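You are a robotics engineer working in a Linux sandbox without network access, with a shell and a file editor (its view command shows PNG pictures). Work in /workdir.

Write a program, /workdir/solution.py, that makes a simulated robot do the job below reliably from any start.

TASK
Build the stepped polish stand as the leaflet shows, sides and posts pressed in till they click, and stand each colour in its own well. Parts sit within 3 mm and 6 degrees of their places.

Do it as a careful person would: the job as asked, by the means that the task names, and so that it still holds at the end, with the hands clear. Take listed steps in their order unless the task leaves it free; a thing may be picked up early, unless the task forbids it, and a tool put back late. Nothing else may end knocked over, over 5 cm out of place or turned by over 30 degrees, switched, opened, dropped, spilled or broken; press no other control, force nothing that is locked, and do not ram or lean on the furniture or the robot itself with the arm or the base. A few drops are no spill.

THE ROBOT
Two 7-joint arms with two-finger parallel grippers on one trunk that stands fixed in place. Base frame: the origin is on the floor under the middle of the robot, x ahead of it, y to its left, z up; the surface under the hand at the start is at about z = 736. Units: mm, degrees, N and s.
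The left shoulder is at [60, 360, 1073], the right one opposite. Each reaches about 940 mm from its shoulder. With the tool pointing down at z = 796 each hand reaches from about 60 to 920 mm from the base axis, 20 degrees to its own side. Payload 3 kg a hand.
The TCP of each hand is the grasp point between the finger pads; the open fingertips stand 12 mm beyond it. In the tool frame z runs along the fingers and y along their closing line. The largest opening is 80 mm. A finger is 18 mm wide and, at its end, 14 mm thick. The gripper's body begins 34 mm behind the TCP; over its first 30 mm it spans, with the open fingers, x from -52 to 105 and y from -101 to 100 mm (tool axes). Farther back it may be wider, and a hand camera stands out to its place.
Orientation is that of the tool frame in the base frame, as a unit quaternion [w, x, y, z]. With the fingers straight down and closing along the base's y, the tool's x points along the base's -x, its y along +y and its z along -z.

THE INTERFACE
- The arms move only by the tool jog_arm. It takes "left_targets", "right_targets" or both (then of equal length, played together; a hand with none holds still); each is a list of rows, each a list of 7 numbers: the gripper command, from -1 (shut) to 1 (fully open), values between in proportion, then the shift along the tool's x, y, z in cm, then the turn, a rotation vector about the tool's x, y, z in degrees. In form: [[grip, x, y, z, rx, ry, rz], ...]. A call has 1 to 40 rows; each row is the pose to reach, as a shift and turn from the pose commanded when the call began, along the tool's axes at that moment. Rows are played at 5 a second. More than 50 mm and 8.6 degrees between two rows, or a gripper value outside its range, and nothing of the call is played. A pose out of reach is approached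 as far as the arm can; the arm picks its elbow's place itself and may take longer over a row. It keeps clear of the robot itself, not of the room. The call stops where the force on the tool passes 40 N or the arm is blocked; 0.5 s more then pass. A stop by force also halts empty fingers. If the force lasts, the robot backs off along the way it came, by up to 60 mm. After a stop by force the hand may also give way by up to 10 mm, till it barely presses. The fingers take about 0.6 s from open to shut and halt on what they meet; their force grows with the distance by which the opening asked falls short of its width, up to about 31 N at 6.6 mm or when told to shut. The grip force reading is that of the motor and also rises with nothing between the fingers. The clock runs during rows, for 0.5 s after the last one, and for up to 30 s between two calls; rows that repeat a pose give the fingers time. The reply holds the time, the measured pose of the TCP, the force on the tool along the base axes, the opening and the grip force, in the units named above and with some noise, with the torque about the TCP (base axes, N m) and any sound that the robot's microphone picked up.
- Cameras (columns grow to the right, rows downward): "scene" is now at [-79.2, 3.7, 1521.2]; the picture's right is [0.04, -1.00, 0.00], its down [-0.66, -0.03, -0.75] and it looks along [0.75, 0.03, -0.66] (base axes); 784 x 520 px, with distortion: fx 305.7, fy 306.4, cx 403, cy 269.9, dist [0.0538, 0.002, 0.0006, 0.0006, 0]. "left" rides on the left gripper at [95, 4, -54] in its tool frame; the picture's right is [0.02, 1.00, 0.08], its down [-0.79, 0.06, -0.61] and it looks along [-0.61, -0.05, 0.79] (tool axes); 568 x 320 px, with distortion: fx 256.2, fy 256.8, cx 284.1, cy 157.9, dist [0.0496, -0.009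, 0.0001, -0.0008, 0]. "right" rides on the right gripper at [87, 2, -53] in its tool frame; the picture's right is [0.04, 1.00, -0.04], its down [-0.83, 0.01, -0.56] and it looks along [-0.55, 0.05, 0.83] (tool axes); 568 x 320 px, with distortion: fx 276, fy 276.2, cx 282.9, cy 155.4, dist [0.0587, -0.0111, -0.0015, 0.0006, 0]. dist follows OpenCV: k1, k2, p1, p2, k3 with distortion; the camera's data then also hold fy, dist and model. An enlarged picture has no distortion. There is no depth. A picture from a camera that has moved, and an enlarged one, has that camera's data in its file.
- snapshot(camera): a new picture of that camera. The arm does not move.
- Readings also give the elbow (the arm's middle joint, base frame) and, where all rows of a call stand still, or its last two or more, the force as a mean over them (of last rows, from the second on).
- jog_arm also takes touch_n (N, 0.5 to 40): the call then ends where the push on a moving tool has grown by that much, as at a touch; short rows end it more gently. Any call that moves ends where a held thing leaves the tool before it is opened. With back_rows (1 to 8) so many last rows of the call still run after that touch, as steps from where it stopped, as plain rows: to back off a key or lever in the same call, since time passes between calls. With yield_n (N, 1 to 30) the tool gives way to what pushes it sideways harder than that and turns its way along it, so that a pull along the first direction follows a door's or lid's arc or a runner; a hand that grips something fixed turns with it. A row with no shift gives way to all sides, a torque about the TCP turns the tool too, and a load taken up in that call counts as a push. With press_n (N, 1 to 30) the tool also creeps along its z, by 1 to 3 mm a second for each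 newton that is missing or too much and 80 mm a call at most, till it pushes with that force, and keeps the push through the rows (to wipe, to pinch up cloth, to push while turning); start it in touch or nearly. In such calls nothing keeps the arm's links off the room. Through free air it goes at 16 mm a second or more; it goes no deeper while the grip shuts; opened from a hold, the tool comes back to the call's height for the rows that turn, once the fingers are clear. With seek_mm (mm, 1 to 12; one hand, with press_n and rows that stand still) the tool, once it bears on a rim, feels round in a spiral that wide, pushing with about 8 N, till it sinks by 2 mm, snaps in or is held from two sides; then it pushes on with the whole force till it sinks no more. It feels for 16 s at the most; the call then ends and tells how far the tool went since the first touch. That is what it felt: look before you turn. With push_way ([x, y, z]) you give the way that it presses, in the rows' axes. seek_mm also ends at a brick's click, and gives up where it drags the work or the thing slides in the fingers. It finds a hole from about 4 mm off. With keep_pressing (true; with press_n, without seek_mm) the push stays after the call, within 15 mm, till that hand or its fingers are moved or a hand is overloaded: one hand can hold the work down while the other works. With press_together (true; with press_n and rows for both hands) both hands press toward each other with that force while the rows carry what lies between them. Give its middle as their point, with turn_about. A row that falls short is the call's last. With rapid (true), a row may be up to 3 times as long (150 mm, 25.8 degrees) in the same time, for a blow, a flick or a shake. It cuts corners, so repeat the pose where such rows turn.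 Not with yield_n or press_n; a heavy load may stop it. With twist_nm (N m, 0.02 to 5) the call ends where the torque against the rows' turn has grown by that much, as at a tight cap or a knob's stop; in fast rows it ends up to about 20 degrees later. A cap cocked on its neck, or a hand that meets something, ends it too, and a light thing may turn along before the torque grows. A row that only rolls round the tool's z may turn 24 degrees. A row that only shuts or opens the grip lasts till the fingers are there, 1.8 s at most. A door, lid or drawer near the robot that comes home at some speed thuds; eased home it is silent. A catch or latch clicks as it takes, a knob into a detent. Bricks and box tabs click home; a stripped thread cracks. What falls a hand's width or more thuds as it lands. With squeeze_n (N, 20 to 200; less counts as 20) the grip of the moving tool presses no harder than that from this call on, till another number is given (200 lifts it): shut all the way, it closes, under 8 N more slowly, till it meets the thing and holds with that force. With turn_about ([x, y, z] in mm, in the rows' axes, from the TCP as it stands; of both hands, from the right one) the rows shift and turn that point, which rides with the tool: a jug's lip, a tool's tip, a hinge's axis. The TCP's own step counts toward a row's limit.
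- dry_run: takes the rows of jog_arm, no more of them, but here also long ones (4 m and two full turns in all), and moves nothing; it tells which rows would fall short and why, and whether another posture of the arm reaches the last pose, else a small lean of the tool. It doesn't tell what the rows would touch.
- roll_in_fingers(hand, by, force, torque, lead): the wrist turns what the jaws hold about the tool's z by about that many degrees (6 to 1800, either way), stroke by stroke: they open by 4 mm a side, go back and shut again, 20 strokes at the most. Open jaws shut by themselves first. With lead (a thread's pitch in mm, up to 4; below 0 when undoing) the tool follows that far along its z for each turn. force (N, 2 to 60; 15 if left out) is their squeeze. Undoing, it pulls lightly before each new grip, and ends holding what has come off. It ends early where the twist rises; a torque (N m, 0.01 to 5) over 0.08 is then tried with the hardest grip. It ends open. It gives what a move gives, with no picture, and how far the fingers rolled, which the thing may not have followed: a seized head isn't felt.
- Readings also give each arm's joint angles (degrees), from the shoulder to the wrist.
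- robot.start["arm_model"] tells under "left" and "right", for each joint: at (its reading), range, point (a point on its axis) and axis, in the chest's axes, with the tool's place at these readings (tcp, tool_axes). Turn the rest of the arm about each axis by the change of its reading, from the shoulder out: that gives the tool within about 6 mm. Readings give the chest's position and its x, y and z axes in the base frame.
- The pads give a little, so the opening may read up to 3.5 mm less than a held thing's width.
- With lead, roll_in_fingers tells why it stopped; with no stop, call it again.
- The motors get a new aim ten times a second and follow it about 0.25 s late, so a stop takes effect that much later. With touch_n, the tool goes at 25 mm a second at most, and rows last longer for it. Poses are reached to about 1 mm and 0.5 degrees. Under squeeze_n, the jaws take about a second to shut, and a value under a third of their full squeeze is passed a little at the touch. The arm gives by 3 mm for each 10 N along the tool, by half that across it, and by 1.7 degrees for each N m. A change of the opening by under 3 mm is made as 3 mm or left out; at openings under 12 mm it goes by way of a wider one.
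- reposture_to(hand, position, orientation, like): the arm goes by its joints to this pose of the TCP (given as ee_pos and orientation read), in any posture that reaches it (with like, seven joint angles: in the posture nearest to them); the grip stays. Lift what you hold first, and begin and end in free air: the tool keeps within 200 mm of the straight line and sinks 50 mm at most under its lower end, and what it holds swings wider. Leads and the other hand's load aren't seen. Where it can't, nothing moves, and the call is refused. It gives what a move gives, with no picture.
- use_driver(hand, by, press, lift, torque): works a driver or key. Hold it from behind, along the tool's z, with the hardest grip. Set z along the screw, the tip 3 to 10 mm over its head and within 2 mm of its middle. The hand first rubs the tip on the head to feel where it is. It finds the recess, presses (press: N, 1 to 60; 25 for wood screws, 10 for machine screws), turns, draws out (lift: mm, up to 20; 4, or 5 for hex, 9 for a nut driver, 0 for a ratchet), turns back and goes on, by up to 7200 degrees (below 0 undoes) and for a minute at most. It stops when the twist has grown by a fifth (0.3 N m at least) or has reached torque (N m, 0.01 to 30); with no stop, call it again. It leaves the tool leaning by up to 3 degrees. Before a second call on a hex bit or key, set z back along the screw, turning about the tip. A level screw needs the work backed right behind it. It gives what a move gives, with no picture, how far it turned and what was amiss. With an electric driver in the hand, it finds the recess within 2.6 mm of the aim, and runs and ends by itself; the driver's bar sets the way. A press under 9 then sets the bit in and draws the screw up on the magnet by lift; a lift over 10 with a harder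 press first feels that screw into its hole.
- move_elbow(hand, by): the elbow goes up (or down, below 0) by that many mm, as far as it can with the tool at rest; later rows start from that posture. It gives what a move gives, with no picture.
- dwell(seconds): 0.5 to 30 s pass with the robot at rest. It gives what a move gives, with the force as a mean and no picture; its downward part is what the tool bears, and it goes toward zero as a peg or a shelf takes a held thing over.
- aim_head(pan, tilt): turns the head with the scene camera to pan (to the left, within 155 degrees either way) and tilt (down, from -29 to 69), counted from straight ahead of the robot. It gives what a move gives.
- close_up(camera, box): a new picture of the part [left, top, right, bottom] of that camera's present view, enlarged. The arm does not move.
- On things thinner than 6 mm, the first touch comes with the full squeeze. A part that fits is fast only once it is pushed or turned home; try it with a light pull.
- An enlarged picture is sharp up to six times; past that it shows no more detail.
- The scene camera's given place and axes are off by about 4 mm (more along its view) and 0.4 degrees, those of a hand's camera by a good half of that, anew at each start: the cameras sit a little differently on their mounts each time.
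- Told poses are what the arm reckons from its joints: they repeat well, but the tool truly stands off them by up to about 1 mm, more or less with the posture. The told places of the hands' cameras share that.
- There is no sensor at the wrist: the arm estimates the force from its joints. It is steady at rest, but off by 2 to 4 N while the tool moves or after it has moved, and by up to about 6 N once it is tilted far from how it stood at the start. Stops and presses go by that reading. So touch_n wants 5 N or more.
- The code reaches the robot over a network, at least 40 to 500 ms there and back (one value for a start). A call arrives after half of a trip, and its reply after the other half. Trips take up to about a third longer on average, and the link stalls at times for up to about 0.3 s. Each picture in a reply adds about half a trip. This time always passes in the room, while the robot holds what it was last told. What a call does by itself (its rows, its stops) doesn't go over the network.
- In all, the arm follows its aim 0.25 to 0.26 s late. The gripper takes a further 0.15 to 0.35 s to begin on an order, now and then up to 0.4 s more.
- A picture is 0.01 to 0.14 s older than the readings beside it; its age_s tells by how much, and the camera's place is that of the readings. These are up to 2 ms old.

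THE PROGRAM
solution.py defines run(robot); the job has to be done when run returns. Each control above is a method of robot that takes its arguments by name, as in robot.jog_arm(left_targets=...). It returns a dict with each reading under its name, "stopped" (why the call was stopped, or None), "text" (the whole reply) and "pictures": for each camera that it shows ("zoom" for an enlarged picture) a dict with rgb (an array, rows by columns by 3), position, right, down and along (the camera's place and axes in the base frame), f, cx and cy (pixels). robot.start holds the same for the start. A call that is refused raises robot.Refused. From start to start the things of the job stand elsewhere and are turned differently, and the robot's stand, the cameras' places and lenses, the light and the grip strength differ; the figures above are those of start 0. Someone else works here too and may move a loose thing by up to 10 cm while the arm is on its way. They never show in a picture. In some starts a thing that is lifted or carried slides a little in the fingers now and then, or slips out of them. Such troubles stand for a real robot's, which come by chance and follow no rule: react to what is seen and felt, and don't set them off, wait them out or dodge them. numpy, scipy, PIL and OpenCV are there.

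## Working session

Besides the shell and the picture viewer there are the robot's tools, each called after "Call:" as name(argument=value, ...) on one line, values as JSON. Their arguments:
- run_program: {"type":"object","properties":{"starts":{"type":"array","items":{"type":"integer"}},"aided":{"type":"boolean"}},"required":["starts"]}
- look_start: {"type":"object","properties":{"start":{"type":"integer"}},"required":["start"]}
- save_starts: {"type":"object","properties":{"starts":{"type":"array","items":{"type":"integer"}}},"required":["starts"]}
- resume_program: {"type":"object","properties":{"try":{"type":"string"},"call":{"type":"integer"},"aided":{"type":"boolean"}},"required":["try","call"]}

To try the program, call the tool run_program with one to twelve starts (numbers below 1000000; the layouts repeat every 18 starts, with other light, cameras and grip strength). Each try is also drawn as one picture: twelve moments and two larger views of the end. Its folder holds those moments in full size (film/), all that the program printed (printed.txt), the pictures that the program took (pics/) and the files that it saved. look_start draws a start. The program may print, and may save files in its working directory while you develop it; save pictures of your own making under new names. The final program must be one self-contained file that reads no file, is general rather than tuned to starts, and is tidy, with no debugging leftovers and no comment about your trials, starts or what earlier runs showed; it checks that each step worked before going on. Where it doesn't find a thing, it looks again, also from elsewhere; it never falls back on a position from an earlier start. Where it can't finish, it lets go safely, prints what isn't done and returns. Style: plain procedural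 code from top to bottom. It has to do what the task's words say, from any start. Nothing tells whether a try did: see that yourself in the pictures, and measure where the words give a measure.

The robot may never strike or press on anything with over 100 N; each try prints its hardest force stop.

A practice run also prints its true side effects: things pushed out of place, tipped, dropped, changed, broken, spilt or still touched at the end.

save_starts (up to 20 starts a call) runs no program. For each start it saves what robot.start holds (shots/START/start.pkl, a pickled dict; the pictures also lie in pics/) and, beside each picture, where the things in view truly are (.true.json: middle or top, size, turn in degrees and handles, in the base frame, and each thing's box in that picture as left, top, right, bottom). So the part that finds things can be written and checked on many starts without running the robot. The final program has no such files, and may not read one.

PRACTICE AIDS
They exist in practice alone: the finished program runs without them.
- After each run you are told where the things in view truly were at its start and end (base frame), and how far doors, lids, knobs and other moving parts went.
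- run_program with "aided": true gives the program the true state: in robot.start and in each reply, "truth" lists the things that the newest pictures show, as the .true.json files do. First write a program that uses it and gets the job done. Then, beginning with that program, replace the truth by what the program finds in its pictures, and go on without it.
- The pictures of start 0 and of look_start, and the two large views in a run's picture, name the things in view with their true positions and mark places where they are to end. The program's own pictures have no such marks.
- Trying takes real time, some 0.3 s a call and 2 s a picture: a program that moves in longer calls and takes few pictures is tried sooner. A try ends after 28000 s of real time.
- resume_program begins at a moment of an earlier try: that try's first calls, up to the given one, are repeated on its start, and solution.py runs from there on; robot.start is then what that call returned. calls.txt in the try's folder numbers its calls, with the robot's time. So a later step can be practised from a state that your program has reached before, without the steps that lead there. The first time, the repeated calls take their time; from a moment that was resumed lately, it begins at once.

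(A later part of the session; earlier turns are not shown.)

```bash
cd /workdir/dev; cat src/e_plan.py
```

```text
# ---------------------------------------------------------------- planning a transfer

DEPTH = {'side': 12, 'post': 12, 'sign': 16.5, 'ledge': 12, 'bottle': 10}  # from rim to seat
GIVE = {'side': 2.5, 'post': 4, 'sign': 4}  # half the angle by which a part can turn in its holder
LIFT = 26  # takes a part out of its holder
WITHDRAWN = shift(0, 0, -120)  # takes a hand clear of the other one


def grasp_choices(kind, tilt):
    """Where the fingers can close on a part, with the tool so much tilted about their line.

    Each is the TCP's place, the tool's yaw, the width held, the room that the open fingers
    need beside it, how poor a hold it is, and whether the part can be seated that way.
    """
    s, (sin, cos) = job.scale, (np.sin(np.radians(tilt)), np.cos(np.radians(tilt)))
    tips = 12 * cos + 9 * abs(sin)  # how far the fingers reach below the TCP
    if kind == 'side':
        return ([((0, 0, z * s), yaw, 9 * s, 8, cost, abs(tilt) <= 35)
                 for z, cost in ((47, 0), (52, 0.5)) for yaw in (0, 180)]
                + [((47 * s, y * np.sign(tilt * yaw), 79 * s), yaw, 47 * s, 6, 0.5 + y / 3, False)
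                   for y in (0, 9)[:1 + (abs(tilt) >= 35)] for yaw in (90, -90)])
    if kind == 'post':
        return [((0, 0, z * s), yaw, 16 * s, 12, 0, abs(tilt) <= 40)
                for z in (158, 135) for yaw in (0, 90)]
    if kind == 'sign':
        return [((0, y * s, (46 + 4 * (abs(y) > 90)) * s), yaw, 5 * s, 20, abs(y) / 50,
                 abs(tilt) <= 40 and abs(y) <= 90)
                for y in (-99, *range(-90, 91, 30), 99) for yaw in (90, 270)]
    if kind == 'bottle':
        return [((0, 0, CAP_TOP * s - 6), 0, 16.6 * s, 6, max(0, tilt) / 25, True)]
    across = [((0, y * s, tips + 1.5), 90, 44 * s, 8, abs(y) / 40, True)
              for y in (0, -30, 30, -60, 60, -102, 102)]
    web = 42 * s - 2 * np.sqrt((15.5 * s) ** 2 - 81)  # with a finger in each of two wells
    return across + [((8 * sin, 0, WELL_FLOOR * s + tips + 0.7), 0, web, 9, 1 + abs(tilt) / 15, True)
                     ] * (abs(tilt) <= 20)


def grasps_of(kind):
    """All the grasps that leave room between the part and the hand's body."""
    own, found = points_of(kind, np.eye(4)), []
    for hand, tilt in itertools.product(HANDS, range(-60, 61, 10 if kind == 'bottle' else 5)):
        for point, yaw, width, margin, cost, seats in grasp_choices(kind, tilt):
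            T = shift(point) @ turn(Z, yaw) @ turn(Y, 180 + tilt)
            foot = inverse(T @ job.mount[hand])[:3, 3]
            seats = seats and (kind != 'post' or abs(foot[1] / foot[2]) < 0.48)
            if gap_to(hand_boxes(hand, width)[6:], apply(inverse(T), own)) > 3:
                found.append(Record(hand=hand, T=T, width=width, opening=width + margin,
                                    cost=cost + (tilt / 45) ** 2, seats=seats, pinch=False))
    return found


def pinch_sites(kind, T):
    """Where the fingers may close on a part at any pose: a point, the closing line, the width."""
    if kind == 'side':
        return ([((47, 0, 74), X, 47), ((-64, 0, 13), Z, 26), ((-17, 0, 28), Z, 56)]
                + [((x, 0, z), Y, 9) for x, z in ((-58, 14), (0, 14), (58, 14), (58, 74))])
    if kind == 'post':
        return [((0, 0, z), across, 16) for z in range(15, 160, 20) for across in (X, Y)]
    if kind == 'sign':
        return [((0, y, z), across, width) for y in range(-90, 91, 30)
                for z, across, width in ((27, Z, 54), (10, X, 5), (44, X, 5))]
    if kind == 'ledge':
        return [((x, y, 7), across, width) for y in (-102, -84, -42, 0, 42, 84, 102)
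                for x, across, width in ((0, X, 44), (-10, Z, 14), (10, Z, 14))]
    return [((0, 0, z), unit(np.cross(Z, T[2, :3]) + 0.01 * X), 28.5) for z in (12, 25)]


def pinches(kind, T):
    """Grasps from above for a part at that pose; the fingertips stay over its underside."""
    own, up, found = points_of(kind, np.eye(4)), T[2, :3], []
    for (point, across, width), facing, tilt in itertools.product(pinch_sites(kind, T), (1, -1),
                                                                  range(-50, 51, 10)):
        if abs(across @ up) > 0.7:
            continue
        point, width = np.array(point) * job.scale, width * job.scale
        down, pose = unit((across @ up) * across - up), shift(point)
        pose[:3, :3] = np.c_[facing * np.cross(across, down), facing * across, down]
        underside = (own[abs((own - point) @ pose[:3, 0]) < 10] @ up).min()
        pose = pose @ turn(Y, tilt)
        tips = apply(pose, grid((-9, 9), (-width / 2 - 17, width / 2 + 17), [12]))
        lift = max(0, underside + 0.7 - (tips @ up).min()) / -(down @ up)
        pose = shift(-lift * down) @ pose
        hold = ((tips - point) @ down).max() - lift  # how far the tips pass the closing line
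        cost = (tilt / 40) ** 2 + np.linalg.norm(point - own.mean(0)) / 70 + 2 * np.exp(-hold)
        found += [Record(hand=hand, T=pose, width=width, opening=width + 6, cost=cost, seats=False,
                         pinch=True) for hand in HANDS
                  if hold > -1 and gap_to(hand_boxes(hand, width + 6), apply(inverse(pose), own)) > 1]
    return found


def view_barred(grasp, T, cloud):
    """Whether something stands between the hand's camera and the part that it holds at that pose."""
    eye = (T @ grasp.T @ job.mount[grasp.hand])[:3, 3] + 20 * Z
    sight = T[:3, 3] + 40 * Z - eye
    shares = np.clip((cloud - eye) @ sight / (sight @ sight), 0, 0.75)
    return (((cloud - eye - shares[:, None] * sight) ** 2).sum(1) < 100).any()


def spins_of(kind, grasp, taking):
    """Turns that leave a part as it is or that the closing fingers may give it, with their costs."""
    if taking and grasp.pinch:
        return [(np.eye(4), 0)]
    axis = Z if kind == 'post' else np.cross(grasp.T[:3, 1], Z)
    pivot = shift(grasp.T[:3, 3] * (grasp.width > 20))  # along its rails the foot slides freely
    gives = range(-2, 3) if taking and kind in GIVE else [0]
    return [(turn(Z, 360 * k / SYMMETRY[kind]) @ pivot @ turn(axis, give * GIVE.get(kind, 0))
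             @ inverse(pivot), 1.2 * abs(give)) for k in range(SYMMETRY[kind]) for give in gives]


def holds_at(kind, T, cloud, grasps, taking=False):
    """For each of the grasps, the two easiest ways to hold a part at that pose."""
    table = {}
    for grasp in grasps:
        ways = []
        for spin, cost in spins_of(kind, grasp, taking):
            cost += grasp.cost / 2 + strain(grasp.hand, T @ spin @ grasp.T)
            cost += taking and sum(3 * np.exp(-abs((T @ spin @ grasp.T - tried) / (1, 1, 1, 30)).max())
                                   for tried in job.tried)
            room = cost < np.inf and clearance(grasp.hand, T @ spin @ grasp.T, grasp.opening, cloud)
            if room > 1:
                ways.append(Record(cost=cost + 5 / room + 2 * view_barred(grasp, T @ spin, cloud),
                                   spin=spin, opening=grasp.opening + np.clip(room - 3, 0, 3)))
        if ways:
            table[grasp] = sorted(ways, key=lambda way: way.cost)[:2]
    return table


def ways_to_take(part, cloud, anyhow=False):
    if job.held:
        return {job.held: [Record(cost=0)]}
    grasps = job.grasps[part.kind] + (pinches(part.kind, part.T) if anyhow else [])
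    return holds_at(part.kind, part.T, cloud, grasps, True)


def ways_to_seat(slot, cloud, grasps):
    return holds_at(slot.kind, seat_of(slot), cloud, [grasp for grasp in grasps if grasp.seats])


def easiest(table, count=10):
    return sorted(table, key=lambda grasp: table[grasp][0].cost)[:count]


def transfers(part, takes, target, puts, slot=None, heir=None, extra=0.0):
    """The transfers of a part whose grasp suits both ends; they may fill a slot or another hand."""
    return [Record(part=part, grasp=grasp, take=take, put=put, slot=slot, heir=heir, target=target,
                   cost=take.cost + put.cost + extra)
            for grasp in takes if grasp in puts for take in takes[grasp] for put in puts[grasp]]


def direct(part, slot, cloud):
    takes = ways_to_take(part, cloud)
    return transfers(part, takes, seat_of(slot), ways_to_seat(slot, cloud, takes), slot)


def resting_places(kind, cloud):
    """Free, level places near the robot: on the base, or on the mat in front of the holders."""
    places = []
    for y, x, yaw in itertools.product((0, -45, 45, -90, 90, -160, 160, -240, 240),
                                       (-150, -130, -62, -20), range(0, 360 // SYMMETRY[kind], 30)):
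        T = shift(x * job.scale, y * job.scale, 0) @ turn(Z, yaw)
        xs, ys, _ = points_of(kind, T).T / job.scale
        if max(-xs.min(), abs(ys).max()) < 88 and xs.max() < 60:
            T = job.base.T @ shift(BASE_TOP * job.scale * Z) @ T
        elif -164 < xs.min() and xs.max() < 20:
            T = job.mat @ T
        else:
            continue
        if gap_to(boxes_of(kind), apply(inverse(T), cloud[cloud[:, 2] > T[2, 3] + 2])) > 7:
            places.append(T)
    return places


def detours(part, slot, later):
    """Transfers of a part to a place from which it can be seated among the later obstacles."""
    cloud, found = obstacles(part), []
    takes, seats = ways_to_take(part, cloud), ways_to_seat(slot, later, job.grasps[part.kind])
    for count in (10, 100) if takes and seats else ():
        for T in resting_places(part.kind, later):
            puts = holds_at(part.kind, T, cloud, easiest(takes, count))
            retakes = puts and holds_at(part.kind, T, later, easiest(seats, count))
            if retakes:
                onward = min(plan.cost for plan in transfers(part, retakes, None, seats))
                found += transfers(part, takes, T, puts, extra=onward)
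        if len(found) > 20:
            break
    return found


def set_downs(part):
    """Transfers of a part to any place beside the base where it can stand."""
    cloud = obstacles(part)
    takes = ways_to_take(part, cloud)
    return [plan for T in resting_places(part.kind, cloud) if not on_base(part.kind, T)
            for plan in transfers(part, takes, T, holds_at(part.kind, T, cloud, easiest(takes)))]


def clearings(part):
    """Transfers that take away one of the neighbours that bar the way to a part."""
    neighbours = [other for other in loose() if other is not part and upright(other)]
    takes = ways_to_take(part, obstacles(part, *neighbours), True)
    groups = [[other for other in neighbours
               if clearance(grasp.hand, part.T @ takes[grasp][0].spin @ grasp.T, grasp.opening,
                            points_of(other.kind, other.T)) < 5] for grasp in easiest(takes, 40)]
    return [plan for other in min(filter(None, groups), key=len, default=[])
            for plan in set_downs(other)
            if gap_to(boxes_of(part.kind), points_of(other.kind, inverse(part.T) @ plan.target)) > 110]


def room_between(giver, taker, spin):
    """The least room between two hands at one part, while the one comes and the other goes."""
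    T = inverse(spin @ taker.T) @ giver.T
    boxes, room = hand_boxes(taker.hand, taker.opening + 4), AMPLE
    for way in (0, 25, -25, 50, -50, 80, -80):
        if room > 5:
            moved = shift(0, 0, way) @ T if way > 0 else T @ shift(0, 0, way)
            room = min(room, gap_to(boxes, apply(moved, giver.points)))
    return room


def meetings(tools):
    """Poses in mid-air for a part that both tools hold, each from above and from its own side."""
    left, right = (apply(tools[hand], -207 * Z) for hand in HANDS)
    middle, leftward = (tools['left'] + tools['right'])[:3, 3] / 2, unit(left - right)
    ahead, frame = np.cross(leftward, left - middle), shift(middle)
    if np.linalg.norm(left - right) < 270 or np.linalg.norm(ahead) < 60:
        return []
    frame[:3, :3] = np.c_[unit(ahead), leftward, np.cross(unit(ahead), leftward)]
    return [shift(on_mat(-140, 0, z)) @ turn(Z, job.pan + yaw) @ turn(Y, -lean) @ inverse(frame)
            for z in (170, 230) for yaw in (0, -30, 30) for lean in (0, 20)]


def hand_overs(part, slots=()):
    """Transfers of a part, however it lies, into a good hold of the other hand."""
    kind, cloud, pairs, found = part.kind, obstacles(part), [], []
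    takes = ways_to_take(part, cloud, True)
    takers = {grasp: [Record(cost=5 + grasp.cost)] for grasp in job.grasps[kind] + pinches(kind, np.eye(4))
              if -0.3 < grasp.T[2, 0] < 0.7}
    for slot in slots:
        takers.update(ways_to_seat(slot, cloud, job.grasps[kind]))
    for giver in easiest(takes, 30):
        giver.points = np.vstack([skin(*box, 15) for box in hand_boxes(giver.hand, giver.opening + 4)])
        others = [taker for taker in easiest(takers, None) if taker.hand != giver.hand]
        for taker, yaw in itertools.product(others[:120], range(0, 360, max(90, 360 // SYMMETRY[kind]))):
            room = room_between(giver, taker, turn(Z, yaw))
            if room > 5:
                heir = Record(**dict(vars(taker), T=turn(Z, yaw) @ taker.T))
                pairs.append((takers[taker][0].cost + 12 / room, giver, heir))
    for cost, giver, heir in sorted(pairs, key=lambda pair: pair[0] + takes[pair[1]][0].cost):
        for T in meetings({grasp.hand: grasp.T for grasp in (giver, heir)}) if len(found) < 300 else ():
            effort = sum(strain(grasp.hand, T @ grasp.T) for grasp in (giver, heir))
            if effort < 4 and all(clearance(grasp.hand, T @ grasp.T, grasp.opening, cloud,
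                                            (kind, inverse(grasp.T))) > 20 for grasp in (giver, heir)):
                put = Record(cost=cost + effort, spin=np.eye(4), opening=giver.opening + 4)
                found += transfers(part, takes, T, {giver: [put]}, heir=heir)
    return found


def standoff(hand, T, opening, cloud, own):
    """The shift that takes the open hand from a grasp straight out into the clear; or None."""
    both, back, best = np.vstack([cloud, own]), -T[:3, 2], (0.5, None)
    for way in (back, unit(back + Z), Z, unit(back * (1, 1, 0.4))):
        way = unit(way - (way @ T[:3, 1]) * T[:3, 1])
        for distance in (40, 55, 75):
            out = shift(distance * way) @ T
            if spare_reach(hand, out) > 3 and clearance(hand, out, opening, own) > 12:
                rooms = [clearance(hand, P, opening, both) for P in between(T, out, 5, 5)]
                merit = min(rooms) * (1 + min(rooms[-1], 12) / 12)
                if merit > 1.15 * best[0]:
                    best = merit, shift(distance * way)
                break
    return best[1]


def hover_over(kind, target, tool):
    """Where the tool holds a part, over its place and a little aside, while both are looked at."""
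    inward = tool[:3, 1] * np.sign(tool[:3, 1] @ (job.base.T - target)[:3, 3])
    aside = {'side': 22 * inward, 'post': 22 * inward, 'sign': -12 * target[:3, 0],
             'ledge': -5 * target[:3, 0], 'bottle': 0}[kind]
    return shift((DEPTH[kind] + 10) * Z + aside) @ tool


def workable(plan):
    """Complete a transfer with its ways in and out; False if the hand can't go all the way."""
    part, grasp, hand = plan.part, plan.grasp, plan.grasp.hand
    cloud, last = obstacles(part), plan.target @ plan.put.spin @ grasp.T
    hover = hover_over(part.kind, plan.target, last)
    first = lifted = job.aim[hand]
    if not job.held:
        first = part.T @ plan.take.spin @ grasp.T
        lifted = shift(LIFT * Z) @ first
    if any(spare_reach(hand, T) < 2 or clearance(hand, T, grasp.width, cloud) < 0.5
           for T in between(first, lifted, 9, 5) + between(last, hover, 8, 5)):
        return False
    plan.way_out = standoff(hand, last, plan.put.opening, cloud, points_of(part.kind, plan.target))
    come = [[]]
    if not job.held:
        plan.way_in = standoff(hand, first, plan.take.opening, cloud, points_of(part.kind, part.T))
        come = plan.way_in is not None and route(hand, job.aim[hand], plan.way_in @ first,
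                                                 plan.take.opening, obstacles())
    if plan.way_out is None or not come:
        return False
    carry = route(hand, lifted, hover, grasp.width, cloud, (part.kind, inverse(grasp.T)))
    if not carry:
        return False
    park(OTHER[hand])
    if plan.heir:
        other, met = OTHER[hand], plan.target @ plan.heir.T
        if not in_reach(other, swing(other, job.aim[other], met @ WITHDRAWN) + [met]):
            return False
    return in_reach(hand, sum(come, []) + [first, lifted] + sum(carry, []) + [last, plan.way_out @ last])


def choose(plans):
    plans = sorted(plans, key=lambda plan: plan.cost)
    return next((plan for plan in plans[:20] + plans[20:260:6] if workable(plan)), None)


def on_base(kind, T):
    return (abs(points_of(kind, inverse(job.base.T) @ T)[:, :2]) < boxes_of('base')[0, 1, :2]).all(1).any()


def options(slots):
    """Lists of transfers that help to fill one of the places, the most direct first."""
    wanted = {slot: parts_for(slot) for slot in slots}
    urgent = [part for part in loose() if on_base(part.kind, part.T)
              or part.kind == slots[0].kind == 'bottle' and part.colour is None]
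    for part in [job.held.part] if job.held else urgent:
        own = [slot for slot in slots if part in wanted[slot]]
        for search, slot in itertools.product((direct, detours), own):
            yield search(part, slot, obstacles(part))
        yield set_downs(part)
        yield hand_overs(part, own)
        yield [] if job.held else clearings(part)
    if job.held:
        return
    sides, posts, (sign,) = job.steps[:3]
    for part in parts_for(sign) if len(stand()) == 1 else ():  # sides and posts may bar the way to it
        later = np.vstack([obstacles(part)] + [points_of(s.kind, seat_of(s)) for s in sides + posts])
        if not any(plan.cost < 6 for plan in direct(part, sign, later)):
            yield detours(part, sign, later)
    for search, slot in itertools.product((direct, detours), slots):
        yield [plan for part in wanted[slot] for plan in search(part, slot, obstacles(part))]
    for part in loose():
        own = [slot for slot in slots if part in wanted[slot]]
        if own:
            yield hand_overs(part, own)
            yield clearings(part)


def next_transfer():
    """What to move next for the present step of the leaflet; the ledges go in from the bottom up."""
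    slots = empty(next(filter(empty, job.steps)))
    for plans in options(slots[:1] if slots[0].kind == 'ledge' else slots):
        plan = choose(plans)
        if plan:
            return plan
    raise Setback('no way was found to fetch the ' + slots[0].name)
```

```bash
cd /workdir/dev; cat src/f_work.py
```

```text
# ---------------------------------------------------------------- moving a part

CLICKS = ('side', 'post')
PROBES = 20
PROBE_SPACING = {'side': (0.3, 0.45, 0), 'post': (0.45, 0.45, 0), 'sign': (0.9, 0, 0),
                 'ledge': (0.9, 0.7, 0), 'bottle': (0.8, 0.8, 0)}


def steer(hand, goal, point, **options):
    """Go slowly to a pose, and correct by the readings until a point that rides along is there."""
    move(hand, goal, 5, **options)
    for _ in range(3):
        off = point - apply(tool_pose(hand) @ inverse(goal), point)
        note('steer', off)
        if max(abs(off) * (1, 1, 0.4)) < 0.3:
            break
        move(hand, shift(np.maximum(0.75 * off, (-9, -9, -1))) @ job.aim[hand], **options)


def lower(hand, by, pace):
    """Lower the hand's aim by so much; gives how far the hand stays behind."""
    height = tool_pose(hand)[2, 3]
    move(hand, shift(-by * Z) @ job.aim[hand], pace)
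    note('lower', by, 'lag', tool_pose(hand)[2, 3] - height + by, job.reply[hand + '_force'], [l for l in job.reply['text'].split('\n') if 'heard' in l])
    return tool_pose(hand)[2, 3] - height + by


def grip(part, grasp, goal):
    """Go the last way to a grasp, and close the fingers on the part."""
    hand = grasp.hand
    if grasp.pinch and not job.held:  # feel for what the part lies on
        steer(hand, shift(2 * Z) @ goal, goal[:3, 3] + 2 * Z, touch_n=9)
        lower(hand, -0.3 - lower(hand, 4.5, 1), 3)
    else:
        steer(hand, goal, goal[:3, 3], touch_n=9)
    set_fingers(hand, 0)
    slack = step_between(goal, tool_pose(hand)) * (1, 0, 1, 0, 1, 0)  # the jaws centre the rest
    note('gap', finger_gap(hand), grasp.width, 'slack', slack, job.reply[hand + '_force'])
    if abs(finger_gap(hand) - grasp.width) > 3:
        raise Setback('the fingers did not close on the ' + part.kind)
    job.held = Record(**dict(vars(grasp), part=part, T=grasp.T @ from_step(slack), origin=part.T))


def take_hold(plan):
    part, hand = plan.part, plan.grasp.hand
    expected, hold = part.T, plan.take.spin @ plan.grasp.T
    job.tried.append(expected @ hold)
    travel(hand, plan.way_in @ expected @ hold, plan.take.opening)
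    view = snapshot(hand)
    for other in loose():
        if other is not part and apart(other.T, expected)[0] < 170 and is_gone(other, [view]):
            raise Setback('a %s is no longer where it was' % other.kind)
    score = refit([part], [view], 0.3)
    note('pick look', score, step_between(expected, part.T))
    if score < 0.55 or apart(expected, part.T)[0] > 6:
        if not part.placed:
            job.parts.remove(part)
        raise Setback('the %s does not lie as expected' % part.kind)
    job.way_back = hand, plan.way_in @ part.T @ hold, plan.take.opening
    move(hand, plan.way_in @ part.T @ hold)
    grip(part, plan.grasp, part.T @ hold)


def look_in_hand(view):
    """See how the held part lies in the fingers; it may have slid or turned between them."""
    held, part, tool = job.held, job.held.part, tool_pose(job.held.hand)
    expected = part.T
    fit([part], [view], tool, (0.5, 0.3, 0.5, 0.15, 0.5, 0.15), (2, 1.2, 0.8, 0.8))
    hits, shown = edges_confirmed([part], [view], tool[:3, 1])
    results = [(hits - 0.4 * shown + 3, part.T)]
    note('in hand', hits / (shown + 0.1), shown)
    slips = grid(np.arange(-14, 15, 2), [0], np.arange(-14, 15, 2), [0], np.arange(-20, 21, 2), [0])
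    poses = tool @ np.array([from_step(slip) for slip in slips]) @ inverse(held.T)
    for part.T in best_poses(part.kind, poses, view, 2, 6):
        fit([part], [view], tool, (2, 0.3, 2, 0.15, 2, 0.15))
        hits, shown = edges_confirmed([part], [view], tool[:3, 1])
        if hits > 0.55 * shown + 2:
            results.append((hits - (0.5 + 0.01 * apart(expected, part.T)[1]) * shown, part.T))
    part.T = max(results, key=lambda result: result[0])[1]
    note('   slip', np.array([r[0] for r in results]), step_between(tool, part.T @ held.T), 'foot', step_between(expected, part.T)[:3])
    held.T = inverse(part.T) @ tool
    if max(apart(expected, part.T)) > 4:
        raise Setback('the %s has slipped in the fingers' % part.kind)


def look_at_stand(view):
    """Bring the stand's pose up to date, as this hand sees it, and the calibration with it."""
    known = job.base.T
    score = refit(stand(), [view], 0.3)
    if score < 0.45:
        raise Setback('the stand is no longer where it was')
    moved = step_between(known, job.base.T)
    carry_along(stand(), known @ from_step(moved * (abs(moved) > (1.2, 1.2, 9, 9, 9, 0.35))))
    job.doubt[:6, :6] += np.diag(np.square([0.3, 0.3, 0, 0, 0, 0.06]) + moved ** 2 / 2)
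    sight = Record(parts=stand(), view=view, shift=np.zeros(3), spread=[0.01, 0.01, 0.2])
    adjust(stand(), [sight])
    note('stand', score, moved[[0, 1, 2, 5]], step_between(job.mat, job.base.T)[[0, 1, 2, 5]], job.offset[view.camera], job.scale * 100)


def settle(by):
    """Lower the held part by about so much, until it rests on something."""
    hand = job.held.hand
    lag = lower(hand, by + 2, 2)
    for _ in range(8):
        if lag > 1.5:
            lower(hand, 0.6 - lag, 3)
            return
        lag = max(lag, 0) + lower(hand, 2.5, 1)
    raise Setback('the %s finds nothing to rest on' % job.held.part.kind)


def goes_in(hand, tool, foot):
    """Try the held part in its place, from a pose that has its foot just over the rim.

    A side is tipped so that its front corner goes in first, well inside the groove. That corner
    is drawn to the groove's end before the side is levelled.
    """
    part, entry = job.held.part, tool
    if part.kind == 'side':
        corner = foot @ shift(-70.3 * job.scale, 0, 0)
        entry = corner @ shift(3, 0, 0) @ turn(Y, -2.5) @ inverse(corner) @ tool
        foot = corner
    steer(hand, entry, foot[:3, 3])
    lag = lower(hand, 5.5, 1)
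    if lag < 1.5 and part.kind == 'side':
        overdrawn = shift(-1.7 * foot[:3, 0])
        level = job.aim[hand] @ inverse(entry) @ tool
        move(hand, overdrawn @ shift(-3 * foot[:3, 0]) @ job.aim[hand], 1.5)
        note('slid', job.reply[hand + '_force'], step_between(foot, part.T))
        play(hand, between(job.aim[hand], overdrawn @ level, 1, 0.5) + [level])
        lag = tool_pose(hand)[2, 3] - tool[2, 3] + 5.5
        note('level', lag, job.reply[hand + '_force'], step_between(foot, part.T))
    return lag < 1.5 and lag + lower(hand, 3.5, 1.5) < 2.5


def thread_in(target):
    """Feel the held part past the rim of its place with light touches, and take it to the seat."""
    hand, part, seated = job.held.hand, job.held.part, target @ job.held.T
    rim = depth = DEPTH[part.kind] * job.scale
    move(hand, shift((rim + 6) * Z) @ seated, 6)
    for k in range(PROBES):
        spiral = turn(Z, 137.5 * k)[:3, 0] * PROBE_SPACING[part.kind] * k ** 0.5
        above = shift(target[:3, :3] @ spiral + (rim + 2) * Z)
        entered = goes_in(hand, above @ seated, above @ target)
        note('probe', k, step_between(target, job.held.part.T))
        if entered:
            note('IN', part.kind, k)
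            settle(depth - 7)
            return
        rim = max(depth, part.T[2, 3] - target[2, 3]) if part.kind != 'side' else depth
        lower(hand, job.aim[hand][2, 3] - seated[2, 3] - rim - 5, 3)
    raise Setback('the %s does not go in' % part.kind)


def press_home():
    """Press harder by stages, giving way sideways, until the part clicks; then ease off."""
    hand = job.held.hand
    seated, at_rest = job.aim[hand], np.array(job.reply[hand + '_force'])
    for by in (5, 4, 3, 3, 3, 3, 2, 2, 2):
        force = job.reply[hand + '_force'] - at_rest
        if job.clicked or force[2] > 31:
            break
        move(hand, shift(0.15 * force[0], 0.15 * force[1], -by) @ job.aim[hand], 2)
        note('press', job.reply[hand + '_force'] - at_rest, job.clicked)
    move(hand, seated, 4)
    if not job.clicked:
        raise Setback('the %s did not click' % job.held.part.kind)


def let_go(plan):
    hand = plan.grasp.hand
    job.held, job.way_back = None, (hand, plan.way_out @ job.aim[hand], plan.put.opening)
    back_off()


def place(plan):
    part, slot, held, hand = plan.part, plan.slot, job.held, plan.grasp.hand
    target, spin = plan.target, plan.put.spin
    travel(hand, hover_over(part.kind, target, target @ spin @ held.T))
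    view = snapshot(hand)
    look_in_hand(view)
    if slot:
        look_at_stand(view)
        if slot.on:
            before = slot.on.part.T
            score = fit([slot.on.part], [view], slot.on.part.T, (0.3, 0.3, 0, 0, 0, 0.2), (1.2, 0.8))
            note('ledge', score, step_between(before, slot.on.part.T))
        target = seat_of(slot)
    job.way_back = hand, shift(LIFT * Z) @ target @ spin @ held.T, plan.put.opening
    if slot:
        held.seats = False  # should this fail, the part is set down and taken anew
        job.clicked = False
        thread_in(target @ spin)
        if part.kind in CLICKS:
            press_home()
    else:
        steer(hand, shift(2 * Z) @ target @ spin @ held.T, target[:3, 3] + 2 * Z)
        settle(2)
    part.T = target
    let_go(plan)
    if slot:
        check_seat(part, slot, snapshot(hand))


def check_seat(part, slot, view):
    part.placed, slot.part = True, part
    look_at_stand(view)
    seated = is_seated(slot, view)
    part.T = seat_of(slot)
    if not seated:
        raise Setback('the %s does not look seated' % slot.name)


def hand_over(plan):
    part, giver, heir = plan.part, job.held, plan.heir
    travel(giver.hand, plan.target @ giver.T)
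    look_in_hand(snapshot(giver.hand))
    ready, opening = part.T @ heir.T @ WITHDRAWN, heir.opening + 4
    travel(heir.hand, ready, opening)
    job.way_back = heir.hand, ready, opening
    move(heir.hand, part.T @ heir.T @ shift(0, 0, -50))
    views = [snapshot(hand) for hand in HANDS]
    before = part.T
    score = fit([part], views, part.T @ giver.T, (1, 1, 1, 1, 1, 1))
    note('meet look', score, step_between(before @ heir.T, part.T @ heir.T))
    if score < 0.45:
        raise Setback('the %s is not held as expected' % part.kind)
    giver.T = inverse(part.T) @ tool_pose(giver.hand)
    grip(part, heir, part.T @ heir.T)
    job.way_back = giver.hand, job.aim[giver.hand] @ WITHDRAWN, plan.put.opening
    back_off()
    park(giver.hand)


def back_off():
    """Draw a hand that is among the parts back into the clear."""
    if job.way_back:
        (hand, goal, opening), job.way_back = job.way_back, None
        if not job.held or job.held.hand != hand:
            set_fingers(hand, opening)
        move(hand, goal, 6)


def transfer(plan):
    g = plan.grasp
    note('PLAN', plan.slot.name if plan.slot else ('pass ' if plan.heir else 'stage ') + plan.part.kind, g.hand, 'cost', plan.cost, 'at', g.T[:3, 3], 'tilt', np.degrees(np.arcsin(np.clip(g.T[2, 0], -1, 1))), 'w', g.width, plan.heir and plan.heir.T[:3, 3])
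    if not job.held:
        take_hold(plan)
        move(plan.grasp.hand, shift(LIFT * Z) @ job.aim[plan.grasp.hand], 5)
        job.way_back = None
    if plan.heir:
        hand_over(plan)
    else:
        place(plan)


# ---------------------------------------------------------------- the job

SETBACKS = 7  # without any progress


def raise_hands():
    back_off()
    for hand in HANDS:
        if job.grasps and job.aim[hand][2, 3] < job.floor + 240:
            travel(hand, drawn_in(hand, shift(0, 0, job.floor + 250 - job.aim[hand][2, 3]) @ job.aim[hand], 60))


def take_stock():
    """Survey the table, and slide the sign along in its forks until it is seen in the middle."""
    (slot,) = job.steps[2]
    for allowed in (1.2, 1.6, 2, 2.4):
        survey()
        off = step_between(slot.part.T, seat_of(slot))[1] if slot.part and not job.held else 0
        if abs(off) < allowed:
            return
        plan = choose(direct(slot.part, slot, obstacles(slot.part)))
        note('SLIDE', off, plan and plan.cost)
        if plan:
            take_hold(plan)
            goal = shift(off * job.base.T[:3, 1]) @ tool_pose(plan.grasp.hand)
            steer(plan.grasp.hand, goal, goal[:3, 3])
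            let_go(plan)
    raise Setback('the sign is not in the middle')


def build():
    """Take stock and go on from there, until a last look shows every part in its place."""
    raise_hands()
    if job.grasps is None:
        get_bearings()
        note('scale', job.scale * 100)
    take_stock()
    while empty(job.slots):
        if any(slot.on and slot.colour is None for slot in job.slots):
            look_at_leaflet()
        plan = next_transfer()
        transfer(plan)
        if plan.slot:
            job.tried = []
        job.disturbed |= plan.grasp.pinch or plan.part.kind == 'bottle' and plan.part.colour is None
        if plan.slot in job.steps[2] or not empty(job.slots) or job.disturbed and not job.held:
            take_stock()
    park_both()


def give_up():
    """Set down what is held and take the hands away, as far as that can be done."""
    def set_down():
        plan = job.held and choose(set_downs(job.held.part))
        if plan:
            transfer(plan)

    for action in (raise_hands, set_down, raise_hands, park_both):
        try:
            action()
        except (Setback, job.robot.Refused) as setback:
            print('While letting go:', setback)


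def run(robot):
    begin(robot)
    setbacks = []  # how many places were empty at each
    while True:
        try:
            build()
            return
        except (Setback, robot.Refused) as setback:
            note('SETBACK', setback)
            setbacks.append(len(empty(job.slots)))
            if setbacks.count(setbacks[-1]) >= SETBACKS:
                print('Stopped:', setback)
                break
    give_up()
    for slot in empty(job.slots):
        print('Not done: the ' + slot.name)
```

```bash
cd /workdir/dev; cat src/d_survey.py; cat debug.py; cat t11.py; cat env.py
```

```text
# ---------------------------------------------------------------- the stand and its places

KIT = {'ledge': 3, 'sign': 1, 'bottle': 12, 'side': 2, 'post': 2}


def leaflet_steps():
    """The places to fill, as one list for each step of the leaflet."""
    def slot(name, kind, *offset, on=None):
        return Record(name=name, kind=kind, offset=np.array(offset, float), on=on, part=None,
                      colour=None)

    ends, tiers = (('left', 1), ('right', -1)), ('bottom', 'middle', 'top')
    sides = [slot(end + ' side', 'side', GROOVE_X, s * GROOVE_Y, SEAT_FLOOR) for end, s in ends]
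    posts = [slot(end + ' post', 'post', SOCKET_X, s * SOCKET_Y, SEAT_FLOOR) for end, s in ends]
    sign = [slot('sign', 'sign', SOCKET_X, 0, SEAT_FLOOR + FORK_FLOOR)]
    ledges = [slot(tier + ' ledge', 'ledge', GROOVE_X + x, 0, SEAT_FLOOR + z)
              for tier, (x, z) in zip(tiers, STEPS)]
    rows = [[slot('bottle %d of the %s' % (k + 1, ledge.name), 'bottle', 0, y, WELL_FLOOR, on=ledge)
             for k, y in enumerate(WELLS_Y)] for ledge in ledges[::-1]]
    return [sides, posts, sign, ledges] + rows


def seat_of(slot):
    return (slot.on.part if slot.on else job.base).T @ shift(slot.offset * job.scale)


def stand():
    return [job.base] + [part for part in job.parts if part.placed]


def loose(kinds=KIT):
    return [part for part in job.parts if part.kind in kinds and not part.placed]


def missing(kind):
    return KIT[kind] - sum(part.kind == kind for part in job.parts)


def empty(slots):
    return [slot for slot in slots if slot.part is None]


def upright(part):
    return part.T[2, 2] > 0.99


def on_mat(x, y, z=0.0):
    return apply(job.mat, np.array([x, y, z]))


# ---------------------------------------------------------------- getting to know the work

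# The rounds of a search: whether fallen parts are looked for, and the further looks that each
# hand takes for it, as a place on its half of the mat and the hand's roll.
SEARCHES = ((False, ((0, 270, 30), (40, 250, 125))),
            (True, ((40, 40, 100), (-130, 270, 125), (-130, 60, 70), (0, 120, -80))),
            (True, ()))


def look_at(hand, point, roll, height):
    park(OTHER[hand])
    travel(hand, viewpoint(hand, point, -roll * OWN_SIDE[hand], height), 80)
    return snapshot(hand)


def get_bearings():
    """Find the base and the leaflet, and calibrate the three cameras on the base."""
    park_both()
    job.parts, job.wide = [], snapshot('scene')
    job.base, view = find_base(job.wide)
    if job.base is None:
        raise Setback('the base was not found')
    job.parts, job.mat = [job.base], job.base.T
    look_at_leaflet()
    views = [look_at(hand, on_mat(0, 0), roll, 240) for hand in HANDS for roll in (115, -75)]
    if calibrate(job.base, [view] + views) < 0.7:
        raise Setback('the pictures of the base do not agree')
    job.mat = job.base.T
    job.grasps = {kind: grasps_of(kind) for kind in KIT}


def colour_of(part, points, views):
    """The colour that the head's camera sees at points of a part; None if they are hidden."""
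    for view in views:
        pixels = project(view, points)
        seen = in_picture(view, pixels) & ~hidden(points, view, part)
        if view.camera == 'scene' and seen.mean() > 0.6:
            return np.median(view.image[cells(view, pixels[seen])], 0)
    return None


def disc(radius):
    return np.vstack([ring(0, 0, share * radius, 10)[:, :3] for share in (0.3, 0.65, 1)])


def look_at_leaflet():
    """Find the leaflet, and note the colour that its view from above shows in each well."""
    park_both()
    view = close_up(job.wide, np.array([on_mat(130, -370), on_mat(130, 370), on_mat(420, 0, 280)]))
    job.parts = [part for part in job.parts if part.kind != 'leaflet']
    leaflet = find_leaflet(view)
    if leaflet is None:
        raise Setback('the leaflet was not found')
    job.parts.append(leaflet)
    for slot in job.slots:
        if slot.on and slot.colour is None and len(job.parts) > 2:
            x, y, _ = (slot.on.offset + slot.offset + disc(5)).T
            slot.colour = colour_of(leaflet, apply(leaflet.T, on_chart(x, y)), [view])


def look_from_head():
    """Close pictures of the mat's middle, right and left, with the hands out of the way."""
    park_both()
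    return [close_up(job.wide, apply(job.mat, grid((-185, 100), (y - 170, y + 170), (0, 225))))
            for y in (0, -270, 270)]


def follow_stand(views):
    """Bring the stand's pose up to date, also if it has been moved."""
    known = job.base.T
    score = refit(stand(), views)
    if score < 0.55:
        near = [shifted(known @ turn(Z, yaw), (120, 120, 0), 5) for yaw in range(-30, 31, 3)]
        carry_along(stand(), best_poses('base', np.concatenate(near), views[0], 5, 1)[0])
        score = refit(stand(), views)
    note('stand from head', score, step_between(known, job.base.T))
    if score < 0.45:
        carry_along(stand(), known)
        raise Setback('the stand was not found')


def is_seated(slot, view):
    """Fit a placed part to the picture, and tell whether that shows it in its seat."""
    part, seat = slot.part, seat_of(slot)
    if part.kind == 'sign':  # it can lie anywhere along its forks
        along = np.array([seat @ shift(0, y, 0) for y in range(-30, 31)])
        seat = best_poses('sign', along, view, 1.2, 1)[0]
    part.T = seat
    score = fit([part], [view], seat, (1, 1, 0.5, 0.5, 0.5, 0.5))
    distance, angle = apart(seat, part.T)
    if view.camera != 'scene' or distance > 1.2 or score < 0.5 or part.kind == 'sign': note('after', score, step_between(seat_of(slot), part.T), view.camera, slot.name)
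    return distance < 2.5 and angle < 5 and not refuted([part], [view], 0.65)


def check_stand(view):
    """Count a part as loose again if neither the head nor a hand sees it in its seat."""
    doubted = [slot for slot in job.slots if slot.part and not is_seated(slot, view)]
    if doubted and not job.held:
        hand = min(HANDS, key=lambda hand: np.linalg.norm(job.base.T[:3, 3] - SHOULDER[hand]))
        view = look_at(hand, job.base.T[:3, 3] + 70 * Z, -45, 210)
        look_at_stand(view)
        for slot in [slot for slot in doubted if not is_seated(slot, view)]:
            note('UNSEATED', slot.name)
            slot.part.placed, slot.part = False, None


def survey():
    """Bring all that is known of the table up to date, and look for what is missing."""
    held = job.held and job.held.part
    views = look_from_head()
    follow_stand(views)
    check_stand(views[0])
    job.parts = [part for part in job.parts
                 if part not in loose() or part is held or not is_gone(part, views)]
    for fallen, lookouts in SEARCHES:
        if not any(map(missing, KIT)):
            break
        views += [look_at(hand, on_mat(x, y * OWN_SIDE[hand]), roll, 260) for hand in HANDS
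                  if not held or hand != job.held.hand for x, y, roll in lookouts]
        for kind in filter(missing, KIT):
            find(kind, views, fallen)
        note('missing', {kind: missing(kind) for kind in KIT if missing(kind)})
    for bottle in loose(['bottle']):
        if bottle.colour is None and upright(bottle):
            top = apply(bottle.T, (disc(6) + CAP_TOP * Z) * job.scale)
            bottle.colour = colour_of(bottle, top, views)
    job.floor, job.disturbed = job.mat[2, 3] - 9, False


def shades(things):
    """Tinge and lightness of the things' colours, each against that of all; nan if not seen."""
    logs = np.log([[np.nan] * 3 if thing.colour is None else thing.colour + 12 for thing in things])
    logs -= np.nanmean(logs, 0)
    light = logs.mean(1, keepdims=True)
    return np.c_[(logs - light) / np.nanstd(logs - light), light / np.nanstd(light)]


def parts_for(slot):
    """The loose parts that belong in a place."""
    if slot.kind != 'bottle':
        return loose([slot.kind])
    wells, bottles = ([x for x in things if x.kind == 'bottle'] for things in (job.slots, job.parts))
    unlike = np.nan_to_num(((shades(wells)[:, None] - shades(bottles)) ** 2).sum(-1))
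    return [bottles[b] for w, b in zip(*linear_sum_assignment(unlike))
            if wells[w] is slot and not bottles[b].placed and bottles[b].colour is not None]


def begin(robot):
    vars(job).clear()
    job.robot, job.reply, job.pan = robot, robot.start, robot.start['head pan, tilt'][0]
    job.correction = {camera: np.eye(4) for camera in CAMERAS}
    job.offset = {camera: np.zeros(3) for camera in CAMERAS}
    job.aim = {hand: tool_pose(hand) for hand in HANDS}
    job.opening = {hand: 80.0 for hand in HANDS}
    job.mount = {hand: inverse(tool_pose(hand)) @ camera_pose(robot.start['pictures'][hand])
                 for hand in HANDS}
    job.parts, job.tried, job.scale, job.clicked = [], [], 1.0, False
    job.held = job.way_back = job.base = job.grasps = None
    job.steps = leaflet_steps()
    job.slots = sum(job.steps, [])
    job.floor = 940  # nothing on the table is taller; the table itself once the parts are known
import pickle, time as _time, traceback
np.set_printoptions(precision=2, suppress=True, linewidth=200)
import types
Record.__reduce__ = lambda s: (types.SimpleNamespace, (), vars(s))
_LOG = []; _SNAP = {}
class _Spy:
    def __init__(s, robot): s._r = robot; s.start = robot.start; s.Refused = robot.Refused; s._keep('start', {}, robot.start)
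    def _keep(s, name, kw, r):
        r = dict(r); r['pictures'] = {c: {k: v for k, v in p.items() if k != 'rgb'} for c, p in r.get('pictures', {}).items()}
        _LOG.append((name, kw, r))
    def __getattr__(s, name):
        def call(**kw):
            if name in ('snapshot', 'close_up'): _snap()
            r = getattr(s._r, name)(**kw); s._keep(name, kw, r); return r
        return call
def _snap():
    _SNAP[len(_LOG)] = pickle.dumps({k: (Record(**dict(vars(v), rgb=None, image=None, edge_distance=None)) if k == 'wide' else v) for k, v in vars(job).items() if k not in ('robot', 'reply', 'grasps')})
def note(*a): print('[%d %.0fs]' % (len(_LOG) - 1, job.reply['time_s']), *[np.round(x, 2) if isinstance(x, (float, np.ndarray, np.floating)) else x for x in a])
_run = run
def run(robot):
    t = _time.process_time()
    try: _run(_Spy(robot))
    except Exception: print(traceback.format_exc())
    finally:
        pickle.dump((_LOG, _SNAP), open('log.pkl', 'wb')); print('cpu', round(_time.process_time() - t)); print(' ' * 3000)
from env import *
import env
def show(p):
    g=p.grasp; first=p.part.T@p.take.spin@g.T; last=p.target@p.put.spin@g.T
    return f"{p.part.kind[:4]}{'' if p.slot else '>'}:{g.hand[0]}{p.cost:.1f}/t{np.degrees(np.arccos(-g.T[2,2])):.0f}"+('' if p.part.kind=='bottle' else f"/w{g.width:.0f}/y{g.T[1,3]:.0f}/r{spare_reach(g.hand,first):.0f},{spare_reach(g.hand,last):.0f}")
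def fake_park(h): job.aim[h]=shift(SHOULDER[h]) @ turn(Z, job.pan + 10 * OWN_SIDE[h]) @ shift(490, 0, -10) @ DOWN
env.park=fake_park; env.in_reach=lambda h,P:len(P)<=40
if __name__=='__main__':
  N=int(sys.argv[1])
  for st in sys.argv[2:]:
    vars(job).update(load(f"jobs/job{st}.pkl")); [setattr(p,"tried",[]) for p in job.parts]; job.floor=job.base.T[2,3]-3; print('==',st,round(xya(job.base.T)[3]),end=' ')
    job.steps=leaflet_steps(); job.slots=sum(job.steps,[]); job.grasps={k:grasps_of(k) for k in KIT}
    for h in HANDS: fake_park(h)
    rng=np.random.default_rng(int(st)); C=rng.uniform(20,200,(12,3))
    for x,c in zip(job.slots[8:],C): x.colour=c
    for x,c in zip(loose(['bottle']),rng.permutation(C)): x.colour=c
    t=time.time(); n=0
    while len(stand())<=N and n<30:
        n+=1
        try: p=next_transfer()
        except Setback as e: print('FAIL',e,end=''); break
        print(show(p),end=' '); p.part.T=p.target; job.aim[p.grasp.hand]=p.way_out@p.target@p.put.spin@p.grasp.T
        if p.slot: p.slot.part=p.part; p.part.placed=True
    print(f' {time.time()-t:.0f}s',flush=True)
import sys,pickle,time; sys.path.insert(0,'/workdir/dev')
from build import source
open('/tmp/sol.py','w').write(source())
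exec(compile(source(),'/tmp/sol.py','exec'),globals())
from mont import mont
np.set_printoptions(precision=2,suppress=True,linewidth=200)
def note(*a): print(*[np.round(x,2) if isinstance(x,(float,np.ndarray,np.floating)) else x for x in a])
import io
class _U(pickle.Unpickler):
    def find_class(s,m,n): return Record if n=='SimpleNamespace' else super().find_class(m,n)
def loads(b): return _U(io.BytesIO(b)).load()
def load(f): return loads(open(f,'rb').read())
def draw(view,parts=None,k=1):
    im=cv2.resize(np.clip(view.rgb,0,255).astype(np.uint8),None,fx=k,fy=k,interpolation=cv2.INTER_CUBIC)
    for p in parts or job.parts:
        pts,ac,off,px=measure(p,view,.8); ok=abs(np.nan_to_num(off,nan=9))<np.hypot(.8*px,.4)
        for u,o in zip(project(view,pts),ok): cv2.circle(im,tuple(int(v) for v in np.rint(((u+.5)*k-.5)*8)),10,(0,255,0) if o else (0,80,255),-1,cv2.LINE_AA,3)
    return im
def xya(T): return np.r_[T[:3,3],bearing(T[:3,0])]
import glob
from PIL import Image
class Log:
    "a logged run: Log(dir).view(i) gives the view of the i-th picture call"
    def __init__(s,d):
        d='/workdir/runs/'+d; s.L,s.S=load(d+'/log.pkl'); s.files=[f for f in sorted(glob.glob(d+'/pics/*.png')) if '/000_' not in f]
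        s.pics=[i for i,l in enumerate(s.L) if i and l[2].get('pictures')]; s.d=d
        s.files.sort(key=lambda f:int(f.split('/')[-1].split('_')[0]))
        s.start=s.L[0][2]; s.Refused=Exception
    def reply(s,n): return next(l[2] for l in s.L[n::-1] if 'left_ee_pos' in l[2])
    def restore(s,i):
        import io
        n=s.pics[i]; job.offset={c:np.zeros(3) for c in CAMERAS}; vars(job).update(loads(s.S[n])); job.reply=s.reply(n)
    def view(s,i):
        n=s.pics[i]; job.reply=s.reply(n); name,kw,r=s.L[n]
        p=dict(next(iter(r['pictures'].values()))); p['rgb']=np.array(Image.open(s.files[i]).convert('RGB'))
        return make_view(kw['camera'],p)
```

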